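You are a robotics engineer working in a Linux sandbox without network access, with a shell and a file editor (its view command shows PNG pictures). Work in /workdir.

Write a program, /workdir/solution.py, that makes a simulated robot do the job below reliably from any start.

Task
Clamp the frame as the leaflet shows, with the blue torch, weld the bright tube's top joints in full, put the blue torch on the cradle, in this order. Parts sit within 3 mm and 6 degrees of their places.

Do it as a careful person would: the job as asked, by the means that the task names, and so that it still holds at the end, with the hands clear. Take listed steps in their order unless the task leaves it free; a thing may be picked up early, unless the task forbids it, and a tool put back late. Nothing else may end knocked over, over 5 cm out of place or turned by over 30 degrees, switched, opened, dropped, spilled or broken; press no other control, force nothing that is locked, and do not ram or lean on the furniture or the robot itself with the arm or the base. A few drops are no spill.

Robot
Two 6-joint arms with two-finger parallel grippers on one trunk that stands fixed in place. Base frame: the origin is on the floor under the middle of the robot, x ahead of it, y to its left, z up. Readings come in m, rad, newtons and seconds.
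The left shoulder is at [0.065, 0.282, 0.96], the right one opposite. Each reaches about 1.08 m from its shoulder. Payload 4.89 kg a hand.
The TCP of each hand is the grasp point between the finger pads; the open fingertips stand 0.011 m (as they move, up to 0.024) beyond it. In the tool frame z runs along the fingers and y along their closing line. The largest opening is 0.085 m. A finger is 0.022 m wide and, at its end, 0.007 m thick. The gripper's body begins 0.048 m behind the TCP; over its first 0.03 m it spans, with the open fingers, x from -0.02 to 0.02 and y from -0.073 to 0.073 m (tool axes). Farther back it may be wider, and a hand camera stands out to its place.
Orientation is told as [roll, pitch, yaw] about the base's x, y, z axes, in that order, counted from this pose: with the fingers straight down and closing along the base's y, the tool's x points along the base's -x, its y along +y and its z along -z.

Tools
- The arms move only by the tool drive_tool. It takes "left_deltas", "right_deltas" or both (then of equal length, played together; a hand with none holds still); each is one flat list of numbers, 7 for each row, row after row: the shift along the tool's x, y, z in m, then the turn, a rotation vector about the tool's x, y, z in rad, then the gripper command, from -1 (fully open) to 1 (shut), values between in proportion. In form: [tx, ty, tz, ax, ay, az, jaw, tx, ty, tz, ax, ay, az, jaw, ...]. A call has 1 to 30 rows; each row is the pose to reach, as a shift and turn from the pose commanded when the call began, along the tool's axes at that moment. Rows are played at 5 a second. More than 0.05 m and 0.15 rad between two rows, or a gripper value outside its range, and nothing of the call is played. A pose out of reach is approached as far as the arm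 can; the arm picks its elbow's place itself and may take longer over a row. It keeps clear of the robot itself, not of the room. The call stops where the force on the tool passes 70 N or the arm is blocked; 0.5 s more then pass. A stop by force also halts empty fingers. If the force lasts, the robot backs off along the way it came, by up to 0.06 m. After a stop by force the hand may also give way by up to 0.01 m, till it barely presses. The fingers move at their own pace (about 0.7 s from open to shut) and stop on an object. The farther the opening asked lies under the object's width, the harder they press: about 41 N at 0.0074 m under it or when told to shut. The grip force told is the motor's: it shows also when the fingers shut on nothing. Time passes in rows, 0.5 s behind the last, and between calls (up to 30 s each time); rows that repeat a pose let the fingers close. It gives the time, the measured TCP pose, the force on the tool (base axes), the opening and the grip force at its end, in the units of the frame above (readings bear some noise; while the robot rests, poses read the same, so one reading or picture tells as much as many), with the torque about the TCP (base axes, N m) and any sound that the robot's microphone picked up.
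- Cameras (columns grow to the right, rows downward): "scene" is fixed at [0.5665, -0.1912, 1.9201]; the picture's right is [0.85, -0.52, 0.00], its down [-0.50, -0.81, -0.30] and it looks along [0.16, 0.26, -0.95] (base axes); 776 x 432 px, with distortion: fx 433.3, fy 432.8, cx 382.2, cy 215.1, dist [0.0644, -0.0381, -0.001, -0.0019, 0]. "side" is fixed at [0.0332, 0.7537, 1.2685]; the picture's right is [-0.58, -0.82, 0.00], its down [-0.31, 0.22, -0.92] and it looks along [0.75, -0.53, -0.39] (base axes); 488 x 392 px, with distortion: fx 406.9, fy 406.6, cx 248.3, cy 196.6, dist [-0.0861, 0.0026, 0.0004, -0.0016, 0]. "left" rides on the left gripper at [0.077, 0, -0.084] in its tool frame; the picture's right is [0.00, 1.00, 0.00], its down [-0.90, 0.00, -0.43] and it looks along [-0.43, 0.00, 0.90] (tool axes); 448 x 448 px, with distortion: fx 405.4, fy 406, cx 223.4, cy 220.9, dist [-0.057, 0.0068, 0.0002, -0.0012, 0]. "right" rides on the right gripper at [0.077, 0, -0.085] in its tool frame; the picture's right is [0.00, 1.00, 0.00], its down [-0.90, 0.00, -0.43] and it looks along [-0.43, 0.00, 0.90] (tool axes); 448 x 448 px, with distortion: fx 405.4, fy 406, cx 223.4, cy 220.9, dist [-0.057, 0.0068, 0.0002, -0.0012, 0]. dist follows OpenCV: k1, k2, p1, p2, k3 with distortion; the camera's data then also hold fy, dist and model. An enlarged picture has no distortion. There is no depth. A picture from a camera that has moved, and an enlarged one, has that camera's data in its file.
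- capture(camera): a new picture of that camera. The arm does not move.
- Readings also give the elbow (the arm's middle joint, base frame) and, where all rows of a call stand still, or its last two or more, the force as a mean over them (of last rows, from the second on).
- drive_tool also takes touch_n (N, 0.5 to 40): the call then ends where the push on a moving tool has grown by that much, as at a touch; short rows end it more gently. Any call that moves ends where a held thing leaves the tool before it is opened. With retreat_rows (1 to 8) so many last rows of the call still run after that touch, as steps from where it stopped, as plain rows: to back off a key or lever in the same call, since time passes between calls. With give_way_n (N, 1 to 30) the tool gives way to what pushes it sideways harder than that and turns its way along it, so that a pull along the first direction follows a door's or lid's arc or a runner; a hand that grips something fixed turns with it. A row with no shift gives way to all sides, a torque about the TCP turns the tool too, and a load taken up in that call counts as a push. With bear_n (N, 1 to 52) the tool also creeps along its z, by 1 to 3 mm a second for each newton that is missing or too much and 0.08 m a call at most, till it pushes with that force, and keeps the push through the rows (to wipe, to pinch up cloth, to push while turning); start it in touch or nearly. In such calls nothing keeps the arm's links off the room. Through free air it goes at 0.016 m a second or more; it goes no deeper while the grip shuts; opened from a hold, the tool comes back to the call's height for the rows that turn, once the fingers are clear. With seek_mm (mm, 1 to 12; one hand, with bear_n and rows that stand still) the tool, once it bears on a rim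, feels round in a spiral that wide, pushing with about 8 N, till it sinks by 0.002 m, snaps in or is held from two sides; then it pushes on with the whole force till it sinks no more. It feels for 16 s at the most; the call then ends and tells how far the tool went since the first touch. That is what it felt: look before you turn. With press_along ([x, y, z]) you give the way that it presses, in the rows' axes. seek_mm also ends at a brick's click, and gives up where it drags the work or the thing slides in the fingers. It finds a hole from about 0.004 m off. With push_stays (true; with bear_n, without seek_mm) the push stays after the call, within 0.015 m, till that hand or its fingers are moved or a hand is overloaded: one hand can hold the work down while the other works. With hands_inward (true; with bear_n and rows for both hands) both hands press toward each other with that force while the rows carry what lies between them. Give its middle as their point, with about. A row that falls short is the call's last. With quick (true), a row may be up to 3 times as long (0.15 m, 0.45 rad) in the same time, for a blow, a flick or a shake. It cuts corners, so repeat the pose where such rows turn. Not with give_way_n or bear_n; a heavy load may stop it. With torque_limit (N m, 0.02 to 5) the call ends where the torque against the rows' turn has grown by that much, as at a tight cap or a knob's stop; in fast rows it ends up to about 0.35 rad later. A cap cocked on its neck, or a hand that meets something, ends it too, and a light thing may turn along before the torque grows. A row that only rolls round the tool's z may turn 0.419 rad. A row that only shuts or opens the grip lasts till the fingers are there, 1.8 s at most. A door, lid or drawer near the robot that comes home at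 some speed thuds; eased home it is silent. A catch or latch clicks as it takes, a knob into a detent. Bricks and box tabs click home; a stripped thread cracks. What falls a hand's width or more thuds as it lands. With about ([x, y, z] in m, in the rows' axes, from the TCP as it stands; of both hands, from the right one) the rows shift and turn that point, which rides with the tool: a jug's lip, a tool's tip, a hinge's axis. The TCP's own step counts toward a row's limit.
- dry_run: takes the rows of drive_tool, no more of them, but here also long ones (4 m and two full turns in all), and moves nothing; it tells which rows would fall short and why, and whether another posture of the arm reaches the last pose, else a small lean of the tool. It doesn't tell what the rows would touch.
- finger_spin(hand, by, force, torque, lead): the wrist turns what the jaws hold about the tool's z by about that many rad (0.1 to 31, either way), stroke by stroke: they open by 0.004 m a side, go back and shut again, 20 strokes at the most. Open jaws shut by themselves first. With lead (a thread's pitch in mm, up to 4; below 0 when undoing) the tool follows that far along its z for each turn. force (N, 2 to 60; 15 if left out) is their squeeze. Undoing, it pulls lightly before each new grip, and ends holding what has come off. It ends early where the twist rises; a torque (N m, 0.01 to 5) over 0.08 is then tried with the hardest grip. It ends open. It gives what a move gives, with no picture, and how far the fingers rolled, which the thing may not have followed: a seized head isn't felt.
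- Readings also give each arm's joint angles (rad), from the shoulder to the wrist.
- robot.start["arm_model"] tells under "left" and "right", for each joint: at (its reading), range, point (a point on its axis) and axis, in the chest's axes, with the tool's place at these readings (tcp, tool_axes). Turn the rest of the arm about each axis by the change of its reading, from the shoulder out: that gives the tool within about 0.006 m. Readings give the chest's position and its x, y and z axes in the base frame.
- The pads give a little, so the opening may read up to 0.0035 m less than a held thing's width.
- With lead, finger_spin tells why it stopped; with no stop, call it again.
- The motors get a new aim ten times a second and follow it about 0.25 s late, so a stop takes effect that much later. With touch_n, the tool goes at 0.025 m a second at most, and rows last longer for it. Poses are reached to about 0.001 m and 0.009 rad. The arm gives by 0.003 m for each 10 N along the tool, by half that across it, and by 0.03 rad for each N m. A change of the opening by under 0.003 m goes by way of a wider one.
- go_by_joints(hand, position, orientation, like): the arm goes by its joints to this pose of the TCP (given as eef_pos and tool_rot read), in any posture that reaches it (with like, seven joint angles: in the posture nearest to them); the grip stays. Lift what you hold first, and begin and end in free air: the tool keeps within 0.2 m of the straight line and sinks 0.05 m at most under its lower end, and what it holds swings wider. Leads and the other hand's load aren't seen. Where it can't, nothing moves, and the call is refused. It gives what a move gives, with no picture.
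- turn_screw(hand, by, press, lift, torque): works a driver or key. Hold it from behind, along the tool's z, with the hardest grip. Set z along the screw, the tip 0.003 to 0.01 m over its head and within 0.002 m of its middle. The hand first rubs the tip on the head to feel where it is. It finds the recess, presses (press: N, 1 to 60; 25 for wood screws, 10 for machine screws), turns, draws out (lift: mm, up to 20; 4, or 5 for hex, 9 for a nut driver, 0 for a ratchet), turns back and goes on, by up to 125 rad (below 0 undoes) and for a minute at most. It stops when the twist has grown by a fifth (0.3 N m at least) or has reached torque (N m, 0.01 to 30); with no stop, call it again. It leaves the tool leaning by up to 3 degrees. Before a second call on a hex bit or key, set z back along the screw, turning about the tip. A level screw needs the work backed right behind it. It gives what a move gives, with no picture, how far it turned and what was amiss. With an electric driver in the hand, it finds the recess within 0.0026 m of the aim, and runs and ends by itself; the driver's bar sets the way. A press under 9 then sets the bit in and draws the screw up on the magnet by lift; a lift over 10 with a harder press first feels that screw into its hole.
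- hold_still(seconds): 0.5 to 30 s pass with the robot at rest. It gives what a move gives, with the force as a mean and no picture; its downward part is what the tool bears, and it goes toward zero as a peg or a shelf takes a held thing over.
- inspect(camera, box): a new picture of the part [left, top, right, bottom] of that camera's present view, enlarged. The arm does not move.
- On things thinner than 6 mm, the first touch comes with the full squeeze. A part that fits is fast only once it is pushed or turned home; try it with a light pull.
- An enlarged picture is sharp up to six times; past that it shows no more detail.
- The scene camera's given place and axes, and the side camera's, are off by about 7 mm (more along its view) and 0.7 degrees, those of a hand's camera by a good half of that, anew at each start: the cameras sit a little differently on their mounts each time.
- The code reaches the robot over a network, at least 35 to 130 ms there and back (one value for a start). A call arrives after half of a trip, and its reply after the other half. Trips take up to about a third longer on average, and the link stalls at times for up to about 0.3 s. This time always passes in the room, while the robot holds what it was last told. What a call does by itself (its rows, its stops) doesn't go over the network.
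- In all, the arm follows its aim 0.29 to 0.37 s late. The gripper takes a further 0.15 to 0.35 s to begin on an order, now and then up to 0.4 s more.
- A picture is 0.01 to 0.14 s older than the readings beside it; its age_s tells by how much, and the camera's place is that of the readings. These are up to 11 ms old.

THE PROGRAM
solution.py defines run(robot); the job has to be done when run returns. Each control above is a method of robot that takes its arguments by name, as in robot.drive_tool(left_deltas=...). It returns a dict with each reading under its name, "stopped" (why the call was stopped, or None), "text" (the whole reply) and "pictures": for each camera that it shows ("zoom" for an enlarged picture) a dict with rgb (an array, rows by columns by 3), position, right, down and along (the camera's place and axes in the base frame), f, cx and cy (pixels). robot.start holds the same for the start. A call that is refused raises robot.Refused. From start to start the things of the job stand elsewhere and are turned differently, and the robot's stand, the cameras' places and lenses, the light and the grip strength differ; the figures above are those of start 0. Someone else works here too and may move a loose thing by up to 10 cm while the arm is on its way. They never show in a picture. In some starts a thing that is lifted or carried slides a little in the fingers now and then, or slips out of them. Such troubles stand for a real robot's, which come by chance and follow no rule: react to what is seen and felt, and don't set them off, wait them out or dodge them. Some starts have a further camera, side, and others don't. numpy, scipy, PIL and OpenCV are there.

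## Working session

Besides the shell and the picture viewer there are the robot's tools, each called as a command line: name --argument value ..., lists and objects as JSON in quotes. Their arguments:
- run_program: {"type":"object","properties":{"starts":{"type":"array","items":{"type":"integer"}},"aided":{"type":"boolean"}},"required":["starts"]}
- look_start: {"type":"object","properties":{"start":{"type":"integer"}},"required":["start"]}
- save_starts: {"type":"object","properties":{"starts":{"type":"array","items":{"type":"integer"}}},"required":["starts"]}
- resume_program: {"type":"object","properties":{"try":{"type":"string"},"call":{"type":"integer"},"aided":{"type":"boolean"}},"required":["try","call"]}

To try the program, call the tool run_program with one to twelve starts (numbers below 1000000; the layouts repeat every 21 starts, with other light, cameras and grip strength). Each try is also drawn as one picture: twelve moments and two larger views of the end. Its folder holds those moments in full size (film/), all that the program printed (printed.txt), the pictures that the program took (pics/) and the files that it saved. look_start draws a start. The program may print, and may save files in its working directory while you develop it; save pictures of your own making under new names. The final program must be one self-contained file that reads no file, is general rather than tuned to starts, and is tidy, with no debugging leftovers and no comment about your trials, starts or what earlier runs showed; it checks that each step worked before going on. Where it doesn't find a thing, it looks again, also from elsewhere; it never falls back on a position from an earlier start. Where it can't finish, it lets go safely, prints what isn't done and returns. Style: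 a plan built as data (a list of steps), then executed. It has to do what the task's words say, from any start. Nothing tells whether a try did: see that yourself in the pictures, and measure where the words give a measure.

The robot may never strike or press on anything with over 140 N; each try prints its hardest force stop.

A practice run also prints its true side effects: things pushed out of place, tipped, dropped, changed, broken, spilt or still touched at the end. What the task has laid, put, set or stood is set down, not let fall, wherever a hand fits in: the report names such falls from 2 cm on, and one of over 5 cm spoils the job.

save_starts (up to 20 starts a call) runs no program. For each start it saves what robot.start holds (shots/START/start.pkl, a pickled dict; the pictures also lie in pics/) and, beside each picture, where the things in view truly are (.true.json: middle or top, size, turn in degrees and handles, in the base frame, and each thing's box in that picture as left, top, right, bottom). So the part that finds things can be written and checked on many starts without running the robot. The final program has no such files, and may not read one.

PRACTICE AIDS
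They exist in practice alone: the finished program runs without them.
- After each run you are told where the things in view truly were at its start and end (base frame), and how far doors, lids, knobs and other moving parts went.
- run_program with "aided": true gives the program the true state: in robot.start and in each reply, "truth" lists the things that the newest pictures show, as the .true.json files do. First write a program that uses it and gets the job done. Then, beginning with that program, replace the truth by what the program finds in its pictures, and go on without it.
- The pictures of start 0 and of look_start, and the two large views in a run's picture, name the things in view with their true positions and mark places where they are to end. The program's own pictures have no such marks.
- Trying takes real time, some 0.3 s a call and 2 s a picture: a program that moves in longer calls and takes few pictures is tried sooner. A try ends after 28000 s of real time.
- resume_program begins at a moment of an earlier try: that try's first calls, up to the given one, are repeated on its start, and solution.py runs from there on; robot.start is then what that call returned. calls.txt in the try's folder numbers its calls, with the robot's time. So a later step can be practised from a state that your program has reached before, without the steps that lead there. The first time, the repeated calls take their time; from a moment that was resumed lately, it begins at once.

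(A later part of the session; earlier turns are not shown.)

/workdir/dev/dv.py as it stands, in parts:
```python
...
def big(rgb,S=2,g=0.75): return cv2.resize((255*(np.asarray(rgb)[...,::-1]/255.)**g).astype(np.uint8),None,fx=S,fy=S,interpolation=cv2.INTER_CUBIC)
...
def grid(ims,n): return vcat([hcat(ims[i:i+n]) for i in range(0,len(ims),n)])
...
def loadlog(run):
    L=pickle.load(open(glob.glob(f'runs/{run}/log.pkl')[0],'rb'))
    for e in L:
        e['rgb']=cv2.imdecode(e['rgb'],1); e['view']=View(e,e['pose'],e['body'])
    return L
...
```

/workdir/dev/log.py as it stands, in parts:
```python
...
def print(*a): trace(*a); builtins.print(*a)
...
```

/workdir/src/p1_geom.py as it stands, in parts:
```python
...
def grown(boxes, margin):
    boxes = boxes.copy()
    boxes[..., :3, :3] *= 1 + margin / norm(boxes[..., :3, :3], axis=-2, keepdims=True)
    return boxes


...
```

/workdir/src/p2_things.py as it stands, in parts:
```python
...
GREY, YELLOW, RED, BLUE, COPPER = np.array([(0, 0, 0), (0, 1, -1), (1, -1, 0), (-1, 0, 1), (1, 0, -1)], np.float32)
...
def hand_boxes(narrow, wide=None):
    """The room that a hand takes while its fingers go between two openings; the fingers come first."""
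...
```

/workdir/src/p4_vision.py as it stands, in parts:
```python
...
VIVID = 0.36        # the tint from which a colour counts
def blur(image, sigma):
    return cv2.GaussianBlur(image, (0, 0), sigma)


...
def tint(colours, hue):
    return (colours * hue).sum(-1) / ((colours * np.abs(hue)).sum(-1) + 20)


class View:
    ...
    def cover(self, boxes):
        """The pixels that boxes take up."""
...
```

run_program --starts '[4,21,22,23,24,25,26,27,28,29,30,44]' --aided true

```text
start 4: the program ran to its end; ended at 1062 s after 403 calls; force stops 0; side effects: none; picture: runs/025_start4/film.png
truly, at the start (base frame, m): yellow nest middle [0.676, 0.082, 0.757], turned 0.0 degrees; yellow nest middle [1.022, -0.085, 0.756], turned -18.0 degrees; yellow nest middle [0.631, -0.165, 0.754], turned -162.0 degrees; yellow nest middle [0.719, -0.39, 0.756], turned 72.0 degrees; dark beam middle [1.038, 0.201, 0.752], turned 94.0 degrees; dark beam middle [0.831, 0.142, 0.752], turned -180.0 degrees; bright tube middle [0.69, 0.192, 0.752], turned -172.0 degrees; blue torch middle [0.925, -0.409, 0.806], turned -90.0 degrees; cradle top [0.925, -0.42, 0.813], turned -90.0 degrees; left fixture clamp arm middle [0.817, 0.068, 0.861], turned to 80.0 degrees (shut -2.0, open 82.0); right fixture clamp lever middle [0.817, -0.263, 0.833], turned to 60.0 degrees (shut 0.0, open 60.0); left fixture clamp lever middle [0.817, 0.163, 0.833], turned to 60.0 degrees (shut 0.0, open 60.0); right fixture clamp arm middle [0.817, -0.168, 0.861], turned to 80.0 degrees (shut -2.0, open 82.0); blue torch trigger middle [0.925, -0.39, 0.853], slid to -0.0 (shut 0.0, open 0.005)
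truly, at the end (base frame, m): yellow nest middle [0.923, 0.025, 0.776], turned 90.0 degrees; yellow nest middle [0.767, -0.125, 0.776], turned -90.0 degrees; yellow nest middle [0.767, 0.025, 0.776], turned -90.0 degrees; yellow nest middle [0.923, -0.125, 0.776], turned 90.0 degrees; dark beam middle [0.844, 0.025, 0.79], turned 180.0 degrees; dark beam middle [0.846, -0.126, 0.79], turned 0.0 degrees; bright tube middle [0.869, -0.051, 0.79], turned -90.0 degrees; blue torch middle [0.925, -0.407, 0.806], turned -90.0 degrees; cradle top [0.925, -0.42, 0.813], turned -90.0 degrees
truly, parts that move: left fixture clamp arm turns from -2 (shut) to 82 (open) degrees: 80 at the start, 0 to 80 on the way, 0 at the end; right fixture clamp lever turns from 0 (shut) to 60 (open) degrees: 60 at the start, -0 to 60 on the way, 0 at the end; left fixture clamp lever turns from 0 (shut) to 60 (open) degrees: 60 at the start, -0 to 60 on the way, 0 at the end; right fixture clamp arm turns from -2 (shut) to 82 (open) degrees: 80 at the start, 0 to 80 on the way, 0 at the end; blue torch trigger slides from 0 (shut) to 5 (open) mm: -0 at the start, -0 to -0 on the way, -0 at the end; orange welder switch turns from 0 (shut) to 90 (open) degrees: 90 at the start, 90 to 90 on the way, 90 at the end; orange welder dial turns from -120 (shut) to 120 (open) degrees: -0 at the start, -0 to -0 on the way, -0 at the end
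== end   call 403 t 1062 real 2388

start 21: the program ran to its end; ended at 918 s after 378 calls; force stops 0; side effects: none; picture: runs/025_start21/film.png
truly, at the start (base frame, m): yellow nest middle [0.671, 0.374, 0.756], turned -94.0 degrees; yellow nest middle [0.637, 0.136, 0.754], turned 10.0 degrees; yellow nest middle [0.684, 0.306, 0.756], turned -89.0 degrees; yellow nest middle [0.771, -0.178, 0.756], turned -105.0 degrees; dark beam middle [0.833, 0.452, 0.752], turned 153.0 degrees; dark beam middle [0.915, 0.582, 0.752], turned -172.0 degrees; bright tube middle [0.677, 0.494, 0.752], turned 114.0 degrees; blue torch middle [0.925, -0.259, 0.806], turned -90.0 degrees; cradle top [0.925, -0.27, 0.813], turned -90.0 degrees; right fixture clamp lever middle [0.817, -0.113, 0.833], turned to 60.0 degrees (shut 0.0, open 60.0); right fixture clamp arm middle [0.817, -0.018, 0.861], turned to 80.0 degrees (shut -2.0, open 82.0); blue torch trigger middle [0.925, -0.24, 0.853], slid to -0.0 (shut 0.0, open 0.005); left fixture clamp lever middle [0.817, 0.313, 0.833], turned to 60.0 degrees (shut 0.0, open 60.0); left fixture clamp arm middle [0.817, 0.218, 0.861], turned to 80.0 degrees (shut -2.0, open 82.0)
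truly, at the end (base frame, m): yellow nest middle [0.767, 0.025, 0.776], turned -90.0 degrees; yellow nest middle [0.922, 0.175, 0.776], turned 90.0 degrees; yellow nest middle [0.923, 0.025, 0.776], turned 90.0 degrees; yellow nest middle [0.767, 0.175, 0.776], turned -90.0 degrees; dark beam middle [0.845, 0.024, 0.79], turned -180.0 degrees; dark beam middle [0.845, 0.175, 0.79], turned -180.0 degrees; bright tube middle [0.869, 0.1, 0.79], turned 90.0 degrees; blue torch middle [0.926, -0.259, 0.806], turned -90.0 degrees; cradle top [0.925, -0.27, 0.813], turned -90.0 degrees
truly, parts that move: right fixture clamp lever turns from 0 (shut) to 60 (open) degrees: 60 at the start, -0 to 60 on the way, 0 at the end; right fixture clamp arm turns from -2 (shut) to 82 (open) degrees: 80 at the start, 0 to 80 on the way, 0 at the end; blue torch trigger slides from 0 (shut) to 5 (open) mm: -0 at the start, -0 to -0 on the way, -0 at the end; left fixture clamp lever turns from 0 (shut) to 60 (open) degrees: 60 at the start, -0 to 60 on the way, 0 at the end; left fixture clamp arm turns from -2 (shut) to 82 (open) degrees: 80 at the start, 0 to 80 on the way, 0 at the end; orange welder switch turns from 0 (shut) to 90 (open) degrees: 90 at the start, 90 to 90 on the way, 90 at the end; orange welder dial turns from -120 (shut) to 120 (open) degrees: -0 at the start, -0 to -0 on the way, -0 at the end
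lay the right beam in its nests: stopped in row 16 (left hand): the held thing left the tool; the commanded pose is now the measured one
== end   call 378 t 918 real 1816

start 22: the program ran to its end; ended at 1111 s after 438 calls; force stops 0; side effects: none; picture: runs/025_start22/film.png
truly, at the start (base frame, m): yellow nest middle [0.695, 0.396, 0.756], turned -89.0 degrees; yellow nest middle [0.639, 0.084, 0.757], turned 57.0 degrees; yellow nest middle [0.712, -0.031, 0.756], turned 0.0 degrees; yellow nest middle [0.743, -0.314, 0.756], turned -1.0 degrees; dark beam middle [0.928, 0.328, 0.752], turned 160.0 degrees; dark beam middle [0.905, 0.523, 0.752], turned 135.0 degrees; bright tube middle [0.739, 0.291, 0.752], turned 122.0 degrees; blue torch middle [0.925, -0.309, 0.806], turned -90.0 degrees; cradle top [0.925, -0.32, 0.813], turned -90.0 degrees; left fixture clamp arm middle [0.817, 0.168, 0.861], turned to 80.0 degrees (shut -2.0, open 82.0); left fixture clamp lever middle [0.817, 0.263, 0.833], turned to 60.0 degrees (shut 0.0, open 60.0); right fixture clamp lever middle [0.817, -0.163, 0.833], turned to 60.0 degrees (shut 0.0, open 60.0); right fixture clamp arm middle [0.817, -0.068, 0.861], turned to 80.0 degrees (shut -2.0, open 82.0); blue torch trigger middle [0.925, -0.29, 0.853], slid to -0.0 (shut 0.0, open 0.005)
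truly, at the end (base frame, m): yellow nest middle [0.767, 0.125, 0.776], turned -91.0 degrees; yellow nest middle [0.923, 0.125, 0.776], turned 90.0 degrees; yellow nest middle [0.768, -0.025, 0.776], turned -90.0 degrees; yellow nest middle [0.923, -0.025, 0.776], turned 90.0 degrees; dark beam middle [0.846, -0.025, 0.79], turned 180.0 degrees; dark beam middle [0.846, 0.125, 0.79], turned 180.0 degrees; bright tube middle [0.87, 0.051, 0.79], turned -90.0 degrees; blue torch middle [0.926, -0.31, 0.806], turned -90.0 degrees; cradle top [0.925, -0.32, 0.813], turned -90.0 degrees
truly, parts that move: left fixture clamp arm turns from -2 (shut) to 82 (open) degrees: 80 at the start, 0 to 80 on the way, 0 at the end; left fixture clamp lever turns from 0 (shut) to 60 (open) degrees: 60 at the start, -0 to 60 on the way, 0 at the end; right fixture clamp lever turns from 0 (shut) to 60 (open) degrees: 60 at the start, -0 to 60 on the way, 0 at the end; right fixture clamp arm turns from -2 (shut) to 82 (open) degrees: 80 at the start, 0 to 80 on the way, 0 at the end; blue torch trigger slides from 0 (shut) to 5 (open) mm: -0 at the start, -0 to -0 on the way, -0 at the end; orange welder switch turns from 0 (shut) to 90 (open) degrees: 90 at the start, 90 to 90 on the way, 90 at the end; orange welder dial turns from -120 (shut) to 120 (open) degrees: -0 at the start, -0 to -0 on the way, -0 at the end
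seat the far left nest: the fingers did not close well on the nest
seat the far right nest: the nest cannot be put in its place as it is held
lay the bright tube in its saddles: the tube is not seen in the fingers
lay the bright tube in its saddles: stopped in row 17 (left hand): the held thing left the tool; the commanded pose is now the measured one
== end   call 438 t 1110 real 2386

start 23: the program ran to its end; ended at 1061 s after 426 calls; force stops 0; side effects: none; picture: runs/025_start23/film.png
truly, at the start (base frame, m): yellow nest middle [0.683, 0.018, 0.754], turned 12.0 degrees; yellow nest middle [0.819, -0.346, 0.756], turned 41.0 degrees; yellow nest middle [0.909, -0.31, 0.756], turned -100.0 degrees; yellow nest middle [1.036, -0.203, 0.756], turned -64.0 degrees; dark beam middle [0.912, 0.247, 0.752], turned 167.0 degrees; dark beam middle [0.95, 0.322, 0.752], turned 1.0 degrees; bright tube middle [0.946, 0.421, 0.752], turned 0.0 degrees; blue torch middle [0.975, -0.409, 0.806], turned -90.0 degrees; cradle top [0.975, -0.42, 0.813], turned -90.0 degrees; left fixture clamp arm middle [0.867, 0.068, 0.861], turned to 80.0 degrees (shut -2.0, open 82.0); right fixture clamp lever middle [0.867, -0.263, 0.833], turned to 60.0 degrees (shut 0.0, open 60.0); left fixture clamp lever middle [0.867, 0.163, 0.833], turned to 60.0 degrees (shut 0.0, open 60.0); right fixture clamp arm middle [0.867, -0.168, 0.861], turned to 80.0 degrees (shut -2.0, open 82.0); blue torch trigger middle [0.975, -0.39, 0.853], slid to -0.0 (shut 0.0, open 0.005)
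truly, at the end (base frame, m): yellow nest middle [0.973, 0.025, 0.776], turned 90.0 degrees; yellow nest middle [0.973, -0.125, 0.776], turned 90.0 degrees; yellow nest middle [0.817, 0.025, 0.776], turned -90.0 degrees; yellow nest middle [0.817, -0.125, 0.776], turned -90.0 degrees; dark beam middle [0.895, -0.124, 0.79], turned -180.0 degrees; dark beam middle [0.896, 0.025, 0.79], turned 0.0 degrees; bright tube middle [0.92, -0.05, 0.79], turned 90.0 degrees; blue torch middle [0.976, -0.407, 0.806], turned -90.0 degrees; cradle top [0.975, -0.42, 0.813], turned -90.0 degrees
truly, parts that move: left fixture clamp arm turns from -2 (shut) to 82 (open) degrees: 80 at the start, 0 to 80 on the way, 0 at the end; right fixture clamp lever turns from 0 (shut) to 60 (open) degrees: 60 at the start, -0 to 60 on the way, 0 at the end; left fixture clamp lever turns from 0 (shut) to 60 (open) degrees: 60 at the start, -0 to 60 on the way, 0 at the end; right fixture clamp arm turns from -2 (shut) to 82 (open) degrees: 80 at the start, 0 to 80 on the way, 0 at the end; blue torch trigger slides from 0 (shut) to 5 (open) mm: -0 at the start, -0 to -0 on the way, -0 at the end; orange welder switch turns from 0 (shut) to 90 (open) degrees: 90 at the start, 90 to 90 on the way, 90 at the end; orange welder dial turns from -120 (shut) to 120 (open) degrees: -0 at the start, -0 to -0 on the way, -0 at the end
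== end   call 426 t 1061 real 2235

start 24: the program ran to its end; ended at 1104 s after 416 calls; force stops 0; side effects: none; picture: runs/025_start24/film.png
truly, at the start (base frame, m): yellow nest middle [0.65, 0.198, 0.754], turned 61.0 degrees; yellow nest middle [0.634, -0.073, 0.754], turned 37.0 degrees; yellow nest middle [0.755, -0.37, 0.756], turned -172.0 degrees; yellow nest middle [0.846, -0.257, 0.756], turned -93.0 degrees; dark beam middle [0.884, 0.282, 0.752], turned 167.0 degrees; dark beam middle [0.84, 0.445, 0.752], turned -68.0 degrees; bright tube middle [0.734, 0.322, 0.752], turned 103.0 degrees; blue torch middle [0.925, -0.359, 0.806], turned -90.0 degrees; cradle top [0.925, -0.37, 0.813], turned -90.0 degrees; right fixture clamp lever middle [0.817, -0.213, 0.833], turned to 60.0 degrees (shut 0.0, open 60.0); left fixture clamp arm middle [0.817, 0.118, 0.861], turned to 80.0 degrees (shut -2.0, open 82.0); blue torch trigger middle [0.925, -0.34, 0.853], slid to -0.0 (shut 0.0, open 0.005); left fixture clamp lever middle [0.817, 0.213, 0.833], turned to 60.0 degrees (shut 0.0, open 60.0); right fixture clamp arm middle [0.817, -0.118, 0.861], turned to 80.0 degrees (shut -2.0, open 82.0)
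truly, at the end (base frame, m): yellow nest middle [0.767, -0.075, 0.776], turned -90.0 degrees; yellow nest middle [0.923, 0.075, 0.776], turned 90.0 degrees; yellow nest middle [0.767, 0.075, 0.776], turned -90.0 degrees; yellow nest middle [0.923, -0.075, 0.776], turned 90.0 degrees; dark beam middle [0.845, -0.075, 0.79], turned 180.0 degrees; dark beam middle [0.844, 0.075, 0.79], turned 180.0 degrees; bright tube middle [0.869, 0.0, 0.79], turned 90.0 degrees; blue torch middle [0.925, -0.357, 0.806], turned -90.0 degrees; cradle top [0.925, -0.37, 0.813], turned -90.0 degrees
truly, parts that move: right fixture clamp lever turns from 0 (shut) to 60 (open) degrees: 60 at the start, -0 to 60 on the way, 0 at the end; left fixture clamp arm turns from -2 (shut) to 82 (open) degrees: 80 at the start, 0 to 80 on the way, 0 at the end; blue torch trigger slides from 0 (shut) to 5 (open) mm: -0 at the start, -0 to -0 on the way, -0 at the end; left fixture clamp lever turns from 0 (shut) to 60 (open) degrees: 60 at the start, -0 to 60 on the way, 0 at the end; right fixture clamp arm turns from -2 (shut) to 82 (open) degrees: 80 at the start, 0 to 80 on the way, 0 at the end; orange welder switch turns from 0 (shut) to 90 (open) degrees: 90 at the start, 90 to 90 on the way, 90 at the end; orange welder dial turns from -120 (shut) to 120 (open) degrees: -0 at the start, -0 to -0 on the way, -0 at the end
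seat the near right nest: the nest cannot be put in its place as it is held
weld the right joint: the torch has slid in the fingers
== end   call 416 t 1104 real 2475

start 25: the program ran to its end; ended at 1389 s after 511 calls; force stops 0; side effects: small torch is still touched; picture: runs/025_start25/film.png
truly, at the start (base frame, m): yellow nest middle [0.676, 0.082, 0.757], turned 0.0 degrees; yellow nest middle [1.022, -0.085, 0.756], turned -18.0 degrees; yellow nest middle [0.631, -0.165, 0.754], turned -162.0 degrees; yellow nest middle [0.719, -0.39, 0.756], turned 72.0 degrees; dark beam middle [1.038, 0.201, 0.752], turned 94.0 degrees; dark beam middle [0.831, 0.142, 0.752], turned -180.0 degrees; bright tube middle [0.69, 0.192, 0.752], turned -172.0 degrees; blue torch middle [0.925, -0.409, 0.806], turned -90.0 degrees; cradle top [0.925, -0.42, 0.813], turned -90.0 degrees; left fixture clamp lever middle [0.817, 0.163, 0.833], turned to 60.0 degrees (shut 0.0, open 60.0); left fixture clamp arm middle [0.817, 0.068, 0.861], turned to 80.0 degrees (shut -2.0, open 82.0); right fixture clamp lever middle [0.817, -0.263, 0.833], turned to 60.0 degrees (shut 0.0, open 60.0); right fixture clamp arm middle [0.817, -0.168, 0.861], turned to 80.0 degrees (shut -2.0, open 82.0); blue torch trigger middle [0.925, -0.39, 0.853], slid to -0.0 (shut 0.0, open 0.005)
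truly, at the end (base frame, m): yellow nest middle [0.923, 0.025, 0.776], turned 90.0 degrees; yellow nest middle [0.767, -0.125, 0.776], turned -90.0 degrees; yellow nest middle [0.767, 0.025, 0.776], turned -90.0 degrees; yellow nest middle [0.923, -0.125, 0.776], turned 90.0 degrees; dark beam middle [0.845, 0.026, 0.79], turned -180.0 degrees; dark beam middle [0.845, -0.126, 0.79], turned 0.0 degrees; bright tube middle [0.87, -0.05, 0.79], turned -90.0 degrees; blue torch middle [0.832, -0.203, 0.949], turned -105.0 degrees; cradle top [0.925, -0.42, 0.813], turned -90.0 degrees; blue torch trigger middle [0.844, -0.163, 0.977], slid to -0.0 (shut 0.0, open 0.005); right fixture clamp lever middle [0.817, -0.202, 0.871], turned to 0.0 degrees (shut 0.0, open 60.0); right fixture clamp arm middle [0.817, -0.14, 0.823], turned to 0.0 degrees (shut -2.0, open 82.0); left fixture clamp arm middle [0.817, 0.04, 0.823], turned to 0.0 degrees (shut -2.0, open 82.0); left fixture clamp lever middle [0.817, 0.102, 0.871], turned to 0.0 degrees (shut 0.0, open 60.0); blue torch lead middle [0.883, -0.461, 0.843]; orange welder switch middle [1.158, -0.344, 0.88], turned to 90.0 degrees (shut 0.0, open 90.0)
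truly, parts that move: left fixture clamp lever turns from 0 (shut) to 60 (open) degrees: 60 at the start, -0 to 60 on the way, 0 at the end; left fixture clamp arm turns from -2 (shut) to 82 (open) degrees: 80 at the start, 0 to 80 on the way, 0 at the end; right fixture clamp lever turns from 0 (shut) to 60 (open) degrees: 60 at the start, -0 to 60 on the way, 0 at the end; right fixture clamp arm turns from -2 (shut) to 82 (open) degrees: 80 at the start, 0 to 80 on the way, 0 at the end; blue torch trigger slides from 0 (shut) to 5 (open) mm: -0 at the start, -0 to -0 on the way, -0 at the end; orange welder switch turns from 0 (shut) to 90 (open) degrees: 90 at the start, 90 to 90 on the way, 90 at the end; orange welder dial turns from -120 (shut) to 120 (open) degrees: -0 at the start, -0 to -0 on the way, -0 at the end
seat the near right nest: stopped in row 18 (right hand): the held thing left the tool; the commanded pose is now the measured one
weld the right joint: the torch has slid in the fingers
weld the right joint: the torch has slid in the fingers
weld the right joint: the torch has slid in the fingers
weld the right joint: the torch has slid in the fingers
weld the right joint: the torch has slid in the fingers
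weld the right joint: the torch has slid in the fingers
NOT DONE

start 26: the program ran to its end; ended at 851 s after 350 calls; force stops 0; side effects: none; picture: runs/025_start26/film.png
truly, at the start (base frame, m): yellow nest middle [0.738, 0.28, 0.756], turned 155.0 degrees; yellow nest middle [0.807, 0.339, 0.756], turned -7.0 degrees; yellow nest middle [0.77, -0.17, 0.756], turned -124.0 degrees; yellow nest middle [0.78, -0.369, 0.756], turned -174.0 degrees; dark beam middle [0.847, 0.41, 0.752], turned -177.0 degrees; dark beam middle [0.954, 0.264, 0.752], turned -23.0 degrees; bright tube middle [0.99, 0.514, 0.752], turned 23.0 degrees; blue torch middle [0.925, -0.309, 0.806], turned -90.0 degrees; cradle top [0.925, -0.32, 0.813], turned -90.0 degrees; left fixture clamp lever middle [0.817, 0.263, 0.833], turned to 60.0 degrees (shut 0.0, open 60.0); left fixture clamp arm middle [0.817, 0.168, 0.861], turned to 80.0 degrees (shut -2.0, open 82.0); right fixture clamp lever middle [0.817, -0.163, 0.833], turned to 60.0 degrees (shut 0.0, open 60.0); blue torch trigger middle [0.925, -0.29, 0.853], slid to -0.0 (shut 0.0, open 0.005); right fixture clamp arm middle [0.817, -0.068, 0.861], turned to 80.0 degrees (shut -2.0, open 82.0)
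truly, at the end (base frame, m): yellow nest middle [0.767, 0.125, 0.776], turned -90.0 degrees; yellow nest middle [0.923, 0.125, 0.776], turned 90.0 degrees; yellow nest middle [0.767, -0.025, 0.776], turned -90.0 degrees; yellow nest middle [0.923, -0.025, 0.776], turned 90.0 degrees; dark beam middle [0.845, 0.125, 0.79], turned -180.0 degrees; dark beam middle [0.845, -0.025, 0.79], turned 0.0 degrees; bright tube middle [0.87, 0.051, 0.79], turned -90.0 degrees; blue torch middle [0.926, -0.308, 0.806], turned -90.0 degrees; cradle top [0.925, -0.32, 0.813], turned -90.0 degrees
truly, parts that move: left fixture clamp lever turns from 0 (shut) to 60 (open) degrees: 60 at the start, -0 to 60 on the way, 0 at the end; left fixture clamp arm turns from -2 (shut) to 82 (open) degrees: 80 at the start, 0 to 80 on the way, 0 at the end; right fixture clamp lever turns from 0 (shut) to 60 (open) degrees: 60 at the start, -0 to 60 on the way, 0 at the end; blue torch trigger slides from 0 (shut) to 5 (open) mm: -0 at the start, -0 to -0 on the way, -0 at the end; right fixture clamp arm turns from -2 (shut) to 82 (open) degrees: 80 at the start, 0 to 80 on the way, 0 at the end; orange welder switch turns from 0 (shut) to 90 (open) degrees: 90 at the start, 90 to 90 on the way, 90 at the end; orange welder dial turns from -120 (shut) to 120 (open) degrees: -0 at the start, -0 to -0 on the way, -0 at the end
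== end   call 350 t 851 real 1745

start 27: the program ran to its end; ended at 920 s after 382 calls; force stops 0; side effects: none; picture: runs/025_start27/film.png
truly, at the start (base frame, m): yellow nest middle [0.877, 0.407, 0.756], turned 106.0 degrees; yellow nest middle [0.791, 0.303, 0.756], turned -134.0 degrees; yellow nest middle [0.781, -0.186, 0.756], turned 6.0 degrees; yellow nest middle [0.832, -0.111, 0.756], turned 95.0 degrees; dark beam middle [0.915, 0.58, 0.752], turned -171.0 degrees; dark beam middle [0.79, 0.486, 0.752], turned 163.0 degrees; bright tube middle [0.745, 0.409, 0.752], turned 5.0 degrees; blue torch middle [0.925, -0.259, 0.806], turned -90.0 degrees; cradle top [0.925, -0.27, 0.813], turned -90.0 degrees; left fixture clamp lever middle [0.817, 0.313, 0.833], turned to 60.0 degrees (shut 0.0, open 60.0); left fixture clamp arm middle [0.817, 0.218, 0.861], turned to 80.0 degrees (shut -2.0, open 82.0); right fixture clamp lever middle [0.817, -0.113, 0.833], turned to 60.0 degrees (shut 0.0, open 60.0); right fixture clamp arm middle [0.817, -0.018, 0.861], turned to 80.0 degrees (shut -2.0, open 82.0); blue torch trigger middle [0.925, -0.24, 0.853], slid to -0.0 (shut 0.0, open 0.005)
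truly, at the end (base frame, m): yellow nest middle [0.923, 0.175, 0.776], turned 90.0 degrees; yellow nest middle [0.767, 0.025, 0.776], turned -90.0 degrees; yellow nest middle [0.768, 0.175, 0.776], turned -90.0 degrees; yellow nest middle [0.923, 0.025, 0.776], turned 90.0 degrees; dark beam middle [0.846, 0.175, 0.79], turned -180.0 degrees; dark beam middle [0.845, 0.025, 0.79], turned 180.0 degrees; bright tube middle [0.87, 0.101, 0.79], turned -90.0 degrees; blue torch middle [0.926, -0.259, 0.806], turned -90.0 degrees; cradle top [0.925, -0.27, 0.813], turned -90.0 degrees
truly, parts that move: left fixture clamp lever turns from 0 (shut) to 60 (open) degrees: 60 at the start, -0 to 60 on the way, 0 at the end; left fixture clamp arm turns from -2 (shut) to 82 (open) degrees: 80 at the start, 0 to 80 on the way, 0 at the end; right fixture clamp lever turns from 0 (shut) to 60 (open) degrees: 60 at the start, -0 to 60 on the way, 0 at the end; right fixture clamp arm turns from -2 (shut) to 82 (open) degrees: 80 at the start, 0 to 80 on the way, 0 at the end; blue torch trigger slides from 0 (shut) to 5 (open) mm: -0 at the start, -0 to -0 on the way, -0 at the end; orange welder switch turns from 0 (shut) to 90 (open) degrees: 90 at the start, 90 to 90 on the way, 90 at the end; orange welder dial turns from -120 (shut) to 120 (open) degrees: -0 at the start, -0 to -0 on the way, -0 at the end
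lay the left beam in its nests: stopped in row 9 (left hand): the held thing left the tool; the commanded pose is now the measured one
== end   call 382 t 920 real 1934

start 28: the program ran to its end; ended at 1194 s after 442 calls; force stops 0; side effects: small torch is still touched; picture: runs/025_start28/film.png
truly, at the start (base frame, m): yellow nest middle [0.68, 0.191, 0.757], turned -3.0 degrees; yellow nest middle [0.753, -0.205, 0.756], turned 70.0 degrees; yellow nest middle [0.846, -0.263, 0.756], turned 6.0 degrees; yellow nest middle [0.732, -0.297, 0.756], turned 61.0 degrees; dark beam middle [0.934, 0.477, 0.752], turned 34.0 degrees; dark beam middle [0.84, 0.277, 0.752], turned -108.0 degrees; bright tube middle [0.697, 0.319, 0.752], turned -83.0 degrees; blue torch middle [0.925, -0.359, 0.806], turned -90.0 degrees; cradle top [0.925, -0.37, 0.813], turned -90.0 degrees; left fixture clamp arm middle [0.817, 0.118, 0.861], turned to 80.0 degrees (shut -2.0, open 82.0); left fixture clamp lever middle [0.817, 0.213, 0.833], turned to 60.0 degrees (shut 0.0, open 60.0); right fixture clamp lever middle [0.817, -0.213, 0.833], turned to 60.0 degrees (shut 0.0, open 60.0); right fixture clamp arm middle [0.817, -0.118, 0.861], turned to 80.0 degrees (shut -2.0, open 82.0); blue torch trigger middle [0.925, -0.34, 0.853], slid to -0.0 (shut 0.0, open 0.005)
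truly, at the end (base frame, m): yellow nest middle [0.923, 0.075, 0.776], turned 90.0 degrees; yellow nest middle [0.767, -0.075, 0.776], turned -90.0 degrees; yellow nest middle [0.768, 0.075, 0.776], turned -90.0 degrees; yellow nest middle [0.923, -0.075, 0.776], turned 90.0 degrees; dark beam middle [0.845, 0.076, 0.79], turned 0.0 degrees; dark beam middle [0.845, -0.074, 0.79], turned 0.0 degrees; bright tube middle [0.87, 0.001, 0.79], turned -90.0 degrees; blue torch middle [0.832, -0.028, 0.946], turned -97.0 degrees; cradle top [0.925, -0.37, 0.813], turned -90.0 degrees; blue torch trigger middle [0.827, 0.014, 0.973], slid to -0.0 (shut 0.0, open 0.005); right fixture clamp lever middle [0.817, -0.152, 0.871], turned to 0.0 degrees (shut 0.0, open 60.0); left fixture clamp lever middle [0.817, 0.152, 0.871], turned to 0.0 degrees (shut 0.0, open 60.0); right fixture clamp arm middle [0.817, -0.09, 0.823], turned to 0.0 degrees (shut -2.0, open 82.0); left fixture clamp arm middle [0.817, 0.09, 0.823], turned to 0.0 degrees (shut -2.0, open 82.0); blue torch lead middle [0.896, -0.353, 0.849]; orange welder switch middle [1.158, -0.294, 0.88], turned to 90.0 degrees (shut 0.0, open 90.0)
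truly, parts that move: left fixture clamp arm turns from -2 (shut) to 82 (open) degrees: 80 at the start, 0 to 80 on the way, 0 at the end; left fixture clamp lever turns from 0 (shut) to 60 (open) degrees: 60 at the start, -0 to 60 on the way, 0 at the end; right fixture clamp lever turns from 0 (shut) to 60 (open) degrees: 60 at the start, -0 to 60 on the way, 0 at the end; right fixture clamp arm turns from -2 (shut) to 82 (open) degrees: 80 at the start, 0 to 80 on the way, 0 at the end; blue torch trigger slides from 0 (shut) to 5 (open) mm: -0 at the start, -0 to -0 on the way, -0 at the end; orange welder switch turns from 0 (shut) to 90 (open) degrees: 90 at the start, 90 to 90 on the way, 90 at the end; orange welder dial turns from -120 (shut) to 120 (open) degrees: -0 at the start, -0 to -0 on the way, -0 at the end
seat the near left nest: the fingers did not close well on the nest
seat the near right nest: the nest cannot be put in its place as it is held
weld the left joint: the torch has slid in the fingers
weld the left joint: the torch has slid in the fingers
weld the left joint: the torch has slid in the fingers
weld the left joint: the torch has slid in the fingers
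weld the left joint: the torch has slid in the fingers
weld the left joint: the torch has slid in the fingers
NOT DONE

start 29: the program ran to its end; ended at 880 s after 350 calls; force stops 0; side effects: none; picture: runs/025_start29/film.png
truly, at the start (base frame, m): yellow nest middle [0.895, 0.311, 0.756], turned -116.0 degrees; yellow nest middle [0.632, 0.117, 0.756], turned 7.0 degrees; yellow nest middle [0.705, -0.261, 0.756], turned -126.0 degrees; yellow nest middle [0.789, -0.359, 0.756], turned -6.0 degrees; dark beam middle [0.737, 0.354, 0.752], turned -175.0 degrees; dark beam middle [0.844, 0.465, 0.752], turned 143.0 degrees; bright tube middle [0.753, 0.252, 0.752], turned -178.0 degrees; blue torch middle [0.925, -0.309, 0.806], turned -90.0 degrees; cradle top [0.925, -0.32, 0.813], turned -90.0 degrees; left fixture clamp arm middle [0.817, 0.168, 0.861], turned to 80.0 degrees (shut -2.0, open 82.0); left fixture clamp lever middle [0.817, 0.263, 0.833], turned to 60.0 degrees (shut 0.0, open 60.0); right fixture clamp lever middle [0.817, -0.163, 0.833], turned to 60.0 degrees (shut 0.0, open 60.0); right fixture clamp arm middle [0.817, -0.068, 0.861], turned to 80.0 degrees (shut -2.0, open 82.0); blue torch trigger middle [0.925, -0.29, 0.853], slid to -0.0 (shut 0.0, open 0.005)
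truly, at the end (base frame, m): yellow nest middle [0.767, -0.025, 0.776], turned -90.0 degrees; yellow nest middle [0.923, 0.125, 0.776], turned 90.0 degrees; yellow nest middle [0.923, -0.025, 0.776], turned 90.0 degrees; yellow nest middle [0.767, 0.125, 0.776], turned -90.0 degrees; dark beam middle [0.846, -0.025, 0.79], turned 180.0 degrees; dark beam middle [0.845, 0.125, 0.79], turned -180.0 degrees; bright tube middle [0.87, 0.05, 0.79], turned 90.0 degrees; blue torch middle [0.926, -0.308, 0.806], turned -90.0 degrees; cradle top [0.925, -0.32, 0.813], turned -90.0 degrees
truly, parts that move: left fixture clamp arm turns from -2 (shut) to 82 (open) degrees: 80 at the start, 0 to 80 on the way, 0 at the end; left fixture clamp lever turns from 0 (shut) to 60 (open) degrees: 60 at the start, -0 to 60 on the way, 0 at the end; right fixture clamp lever turns from 0 (shut) to 60 (open) degrees: 60 at the start, -0 to 60 on the way, 0 at the end; right fixture clamp arm turns from -2 (shut) to 82 (open) degrees: 80 at the start, 0 to 80 on the way, 0 at the end; blue torch trigger slides from 0 (shut) to 5 (open) mm: -0 at the start, -0 to -0 on the way, -0 at the end; orange welder switch turns from 0 (shut) to 90 (open) degrees: 90 at the start, 90 to 90 on the way, 90 at the end; orange welder dial turns from -120 (shut) to 120 (open) degrees: -0 at the start, -0 to -0 on the way, -0 at the end
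seat the near left nest: the nest has moved
== end   call 350 t 880 real 1861

start 30: the program ran to its end; ended at 857 s after 360 calls; force stops 0; side effects: none; picture: runs/025_start30/film.png
truly, at the start (base frame, m): yellow nest middle [0.676, 0.232, 0.757], turned 0.0 degrees; yellow nest middle [0.676, 0.142, 0.757], turned 0.0 degrees; yellow nest middle [0.656, -0.232, 0.756], turned -108.0 degrees; yellow nest middle [0.835, -0.19, 0.756], turned 104.0 degrees; dark beam middle [0.905, 0.372, 0.752], turned -156.0 degrees; dark beam middle [0.762, 0.513, 0.752], turned 97.0 degrees; bright tube middle [0.72, 0.337, 0.752], turned -159.0 degrees; blue torch middle [0.925, -0.259, 0.806], turned -90.0 degrees; cradle top [0.925, -0.27, 0.813], turned -90.0 degrees; left fixture clamp arm middle [0.817, 0.218, 0.861], turned to 80.0 degrees (shut -2.0, open 82.0); right fixture clamp lever middle [0.817, -0.113, 0.833], turned to 60.0 degrees (shut 0.0, open 60.0); left fixture clamp lever middle [0.817, 0.313, 0.833], turned to 60.0 degrees (shut 0.0, open 60.0); right fixture clamp arm middle [0.817, -0.018, 0.861], turned to 80.0 degrees (shut -2.0, open 82.0); blue torch trigger middle [0.925, -0.24, 0.853], slid to -0.0 (shut 0.0, open 0.005)
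truly, at the end (base frame, m): yellow nest middle [0.923, 0.175, 0.776], turned 90.0 degrees; yellow nest middle [0.767, 0.175, 0.776], turned -90.0 degrees; yellow nest middle [0.768, 0.025, 0.776], turned -90.0 degrees; yellow nest middle [0.923, 0.025, 0.776], turned 90.0 degrees; dark beam middle [0.845, 0.025, 0.79], turned 180.0 degrees; dark beam middle [0.845, 0.175, 0.79], turned 0.0 degrees; bright tube middle [0.87, 0.099, 0.79], turned -90.0 degrees; blue torch middle [0.925, -0.259, 0.806], turned -90.0 degrees; cradle top [0.925, -0.27, 0.813], turned -90.0 degrees
truly, parts that move: left fixture clamp arm turns from -2 (shut) to 82 (open) degrees: 80 at the start, 0 to 80 on the way, 0 at the end; right fixture clamp lever turns from 0 (shut) to 60 (open) degrees: 60 at the start, -0 to 60 on the way, 0 at the end; left fixture clamp lever turns from 0 (shut) to 60 (open) degrees: 60 at the start, -0 to 60 on the way, 0 at the end; right fixture clamp arm turns from -2 (shut) to 82 (open) degrees: 80 at the start, 0 to 80 on the way, 0 at the end; blue torch trigger slides from 0 (shut) to 5 (open) mm: -0 at the start, -0 to 0.3 on the way, -0 at the end; orange welder switch turns from 0 (shut) to 90 (open) degrees: 90 at the start, 90 to 90 on the way, 90 at the end; orange welder dial turns from -120 (shut) to 120 (open) degrees: -0 at the start, -0 to -0 on the way, -0 at the end
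lay the left beam in its nests: stopped in row 6 (left hand): the held thing left the tool; the commanded pose is now the measured one
== end   call 360 t 857 real 1732

start 44: the program did not end by itself; ended at 988 s after 403 calls; force stops 0; side effects: none; picture: runs/025_start44/film.png
truly, at the start (base frame, m): yellow nest middle [0.683, 0.018, 0.754], turned 12.0 degrees; yellow nest middle [0.819, -0.346, 0.756], turned 41.0 degrees; yellow nest middle [0.909, -0.31, 0.756], turned -100.0 degrees; yellow nest middle [1.036, -0.203, 0.756], turned -64.0 degrees; dark beam middle [0.912, 0.247, 0.752], turned 167.0 degrees; dark beam middle [0.95, 0.322, 0.752], turned 1.0 degrees; bright tube middle [0.946, 0.421, 0.752], turned 0.0 degrees; blue torch middle [0.975, -0.409, 0.806], turned -90.0 degrees; cradle top [0.975, -0.42, 0.813], turned -90.0 degrees; right fixture clamp lever middle [0.867, -0.263, 0.833], turned to 60.0 degrees (shut 0.0, open 60.0); right fixture clamp arm middle [0.867, -0.168, 0.861], turned to 80.0 degrees (shut -2.0, open 82.0); left fixture clamp arm middle [0.867, 0.068, 0.861], turned to 80.0 degrees (shut -2.0, open 82.0); left fixture clamp lever middle [0.867, 0.163, 0.833], turned to 60.0 degrees (shut 0.0, open 60.0); blue torch trigger middle [0.975, -0.39, 0.853], slid to -0.0 (shut 0.0, open 0.005)
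truly, at the end (base frame, m): yellow nest middle [0.973, 0.025, 0.776], turned 90.0 degrees; yellow nest middle [0.973, -0.125, 0.776], turned 90.0 degrees; yellow nest middle [0.817, 0.025, 0.776], turned -90.0 degrees; yellow nest middle [0.817, -0.125, 0.776], turned -90.0 degrees; dark beam middle [0.894, -0.125, 0.79], turned 180.0 degrees; dark beam middle [0.894, 0.025, 0.79], turned 0.0 degrees; bright tube middle [0.921, -0.05, 0.79], turned 90.0 degrees; blue torch middle [0.975, -0.41, 0.806], turned -91.0 degrees; cradle top [0.975, -0.42, 0.813], turned -90.0 degrees; right fixture clamp lever middle [0.867, -0.202, 0.871], turned to 0.0 degrees (shut 0.0, open 60.0); right fixture clamp arm middle [0.867, -0.14, 0.823], turned to 0.0 degrees (shut -2.0, open 82.0); blue torch trigger middle [0.976, -0.392, 0.853], slid to -0.0 (shut 0.0, open 0.005); left fixture clamp arm middle [0.867, 0.04, 0.823], turned to 0.0 degrees (shut -2.0, open 82.0); left fixture clamp lever middle [0.867, 0.102, 0.871], turned to 0.0 degrees (shut 0.0, open 60.0); orange welder switch middle [1.208, -0.344, 0.88], turned to 90.0 degrees (shut 0.0, open 90.0); orange welder dial middle [1.208, -0.418, 0.88], turned to -0.0 degrees (shut -120.0, open 120.0)
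truly, parts that move: right fixture clamp lever turns from 0 (shut) to 60 (open) degrees: 60 at the start, -0 to 60 on the way, 0 at the end; right fixture clamp arm turns from -2 (shut) to 82 (open) degrees: 80 at the start, 0 to 80 on the way, 0 at the end; left fixture clamp arm turns from -2 (shut) to 82 (open) degrees: 80 at the start, 0 to 80 on the way, 0 at the end; left fixture clamp lever turns from 0 (shut) to 60 (open) degrees: 60 at the start, -0 to 60 on the way, 0 at the end; blue torch trigger slides from 0 (shut) to 5 (open) mm: -0 at the start, -0 to 0.3 on the way, -0 at the end; orange welder switch turns from 0 (shut) to 90 (open) degrees: 90 at the start, 90 to 90 on the way, 90 at the end; orange welder dial turns from -120 (shut) to 120 (open) degrees: -0 at the start, -0 to -0 on the way, -0 at the end
lay the right beam in its nests: the beam is not where it was seen
```

```bash
cd /workdir; ls -la runs/025_start44/ | head -20; cat runs/025_start44/printed.txt | tail -20; tail -5 runs/025_start44/calls.txt | cut -c1-300; for s in 25 28; do echo == $s; sed -n '/== 11/,$p' runs/025_start$s/trace.txt | grep -v "off aim\|unmoved" | cut -c1-170; done
```

```text
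total 1408
drwxr-xr-x  4 agent agent    4096 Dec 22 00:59 .
drwxr-xr-x 54 agent agent    4096 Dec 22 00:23 ..
-rw-r--r--  1 agent agent    8689 Jan  1  1970 calls.txt
drwxr-xr-x  2 agent agent    4096 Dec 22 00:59 film
-rw-r--r--  1 agent agent 1272936 Jan  1  1970 film.png
drwxr-xr-x  2 agent agent   12288 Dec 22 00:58 pics
-rw-r--r--  1 agent agent      67 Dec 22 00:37 printed.txt
-rw-r--r--  1 agent agent  124514 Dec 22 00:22 solution.py
lay the right beam in its nests: the beam is not where it was seen
399 980.5 s inspect
400 984.5 s drive_tool
401 984.6 s inspect
402 987.9 s drive_tool
403 988.1 s inspect
== 25
== 11 take the torch   call 367 view 129 t 887 real 1616
   examine torch 0.7 978 [-0.08 -0.39 -0.26 -0.1   0.12 -0.05] [  80.52 -370.01   58.73]
  torch transfer right 0.31 [-15.71   0.     9.9    0.   150.     0.  ] [ 0.  0.  0.  0. -0. -0.]
  grip 34.1 [-0.2 -0.7  0.7] [-0.07, 0.05, -0.01] [-0.08 -0.34 -0.47  0.09  0.09 -0.1 ]
== 12 weld the left joint   call 381 view 135 t 939 real 1709
  load 2 0.76 710 [ 0.65  0.43  0.26  1.04 -0.39 -0.35] [0.1  0.16 0.11 0.34 0.08 0.24]
  nozzle 2 0.75 [-0.15 -0.95 -0.55 -0.42  0.3  -0.06]
  slid 0 75 1197 1154
  start [-16.03  -0.41  12.24] -15.2 [ 0.    0.    0.    5.24 -6.82 74.87] [-0.1  0.2 -0.3]
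   [drive_tool t=989.1] heard: click, click
  slid 0 120 1197 1171
  passed 2 False
  bead 1 ([], np.False_) 142
== 13 weld the right joint   call 404 view 143 t 1003 real 1861
  load 2 0.78 651 [ 1.62  0.67  0.61  0.08 -4.13 -0.51] [0.11 0.17 0.13 0.35 0.1  0.22]
  nozzle 2 0.71 [-0.27  0.29 -0.75 -0.14  0.35 -0.03]
  slid 208 541 1437 1020
weld the right joint: the torch has slid in the fingers
  load 2 0.76 651 [ 1.01  0.06  0.05  0.21 -0.71 -0.38] [0.11 0.17 0.13 0.34 0.1  0.21]
  nozzle 2 0.67 [-0.29  0.71 -0.51  0.01  0.39  0.05]
  slid 233 607 1366 983
weld the right joint: the torch has slid in the fingers
  load 2 0.75 657 [ 1.1   0.38  0.28  1.1  -0.47 -0.88] [0.12 0.18 0.13 0.36 0.1  0.22]
  nozzle 2 0.64 [-0.02  0.66 -0.8  -0.18  0.42  0.28]
  slid 202 514 1372 1060
weld the right joint: the torch has slid in the fingers
  load 2 0.77 652 [ 0.17  0.34  0.56  0.2  -0.57 -0.2 ] [0.11 0.17 0.13 0.34 0.1  0.21]
  nozzle 2 0.65 [-0.08  0.93 -0.05 -0.    0.19  0.07]
  slid 231 567 1461 1096
weld the right joint: the torch has slid in the fingers
  load 2 0.76 632 [ 1.45  0.01 -0.01  0.15 -0.71 -0.16] [0.12 0.17 0.13 0.35 0.11 0.22]
  nozzle 2 0.7 [-0.36  1.03 -0.27  0.16  0.31 -0.04]
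  slid 256 566 1436 954
weld the right joint: the torch has slid in the fingers
  load 2 0.74 645 [ 0.56  0.24 -0.    0.72 -0.37 -0.48] [0.12 0.17 0.13 0.34 0.11 0.21]
  nozzle 2 0.62 [-0.4   0.12 -0.93 -0.43  0.52  0.33]
  slid 278 629 1348 1015
weld the right joint: the torch has slid in the fingers
NOT DONE
== 28
== 11 take the torch   call 314 view 108 t 777 real 1439
   examine torch 0.76 921 [ 0.28  0.65 -0.18 -0.09  0.09 -0.23] [  79.8  -370.15   58.83]
  torch transfer right 0.33 [-25.71   0.     9.9    0.   150.     0.  ] [0. 0. 0. 0. 0. 0.]
  grip 33.8 [-0.5 -1.6  0. ] [0.02, 0.0, -0.01] [-1.    0.51 -0.36 -0.11  0.25  0.06]
== 12 weld the left joint   call 328 view 114 t 826 real 1548
  load 2 0.69 805 [ 1.22  0.57  0.25  0.86 -0.65 -0.89] [0.1  0.17 0.11 0.36 0.07 0.23]
  nozzle 2 0.7 [-0.43  0.51 -0.35 -0.23  0.35  0.43]
  slid 46 260 1135 987
weld the left joint: the torch has slid in the fingers
  load 2 0.74 746 [ 0.97 -0.18  0.17  0.03 -0.43 -0.07] [0.11 0.15 0.12 0.31 0.07 0.22]
  nozzle 2 0.66 [0.23 0.8  0.21 0.23 0.05 0.07]
  slid 136 434 1285 959
weld the left joint: the torch has slid in the fingers
  load 2 0.74 746 [-0.07 -0.01  0.95  0.64 -0.5  -0.46] [0.11 0.15 0.12 0.32 0.08 0.22]
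  nozzle 2 0.66 [0.17 0.5  0.29 0.15 0.06 0.12]
  slid 111 419 1232 959
weld the left joint: the torch has slid in the fingers
  load 2 0.74 738 [ 0.69  0.53  0.07  0.83 -0.35 -0.53] [0.11 0.15 0.13 0.32 0.08 0.22]
  nozzle 2 0.67 [-0.04  0.71  0.28  0.19  0.19  0.02]
  slid 155 458 1293 897
weld the left joint: the torch has slid in the fingers
  load 2 0.74 746 [ 0.16 -0.57  1.42 -0.04 -0.56  0.03] [0.1  0.15 0.13 0.32 0.08 0.22]
  nozzle 2 0.63 [ 0.18  0.63  0.85  0.56  0.09 -0.15]
  slid 107 431 1212 975
weld the left joint: the torch has slid in the fingers
  load 2 0.77 743 [ 0.18  0.3   0.57  1.21 -0.38 -0.62] [0.1  0.16 0.13 0.33 0.07 0.23]
  nozzle 2 0.7 [ 0.1   0.47  0.59  0.44 -0.01 -0.11]
  slid 153 446 1270 944
weld the left joint: the torch has slid in the fingers
NOT DONE
```

```bash
cd /workdir && free -m | head -2; cat > dev/t_x.py <<'E'
exec(open('dev/dv.py').read())
ims=[]
for run,ns in (('025_start25',(143,148)),('025_start28',(120,125))):
    L=loadlog(run); print([(n,L[n]['camera'],L[n]['points'] is None) for n in range(ns[0],ns[1]+2)])
    for n in ns:
        e=L[n]; v=e['view']; im=big(e['rgb'],1,1); m=(tint(blur(v.image,1.0),RED)>VIVID)
        cov=v.cover(grown((e['tools']['left']@hand_boxes(0))[:6],3))
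        im2=im.copy(); im2[m]=(0,255,255); im2[cov>0]=im2[cov>0]//2+(0,60,0); ims+=[im,im2]
cv2.imwrite('m1.png',grid(ims,4))
E
timeout 300 python3 -u dev/t_x.py
```

```text
               total        used        free      shared  buff/cache   available
Mem:            3987         346        3558          13         308        3641
[(143, 'right', True), (144, 'right', False), (145, 'left', False), (146, 'left', False), (147, 'left', False), (148, 'right', True), (149, 'right', True)]
[(120, 'right', True), (121, 'right', False), (122, 'left', False), (123, 'left', False), (124, 'left', False), (125, 'right', True), (126, 'right', True)]
```

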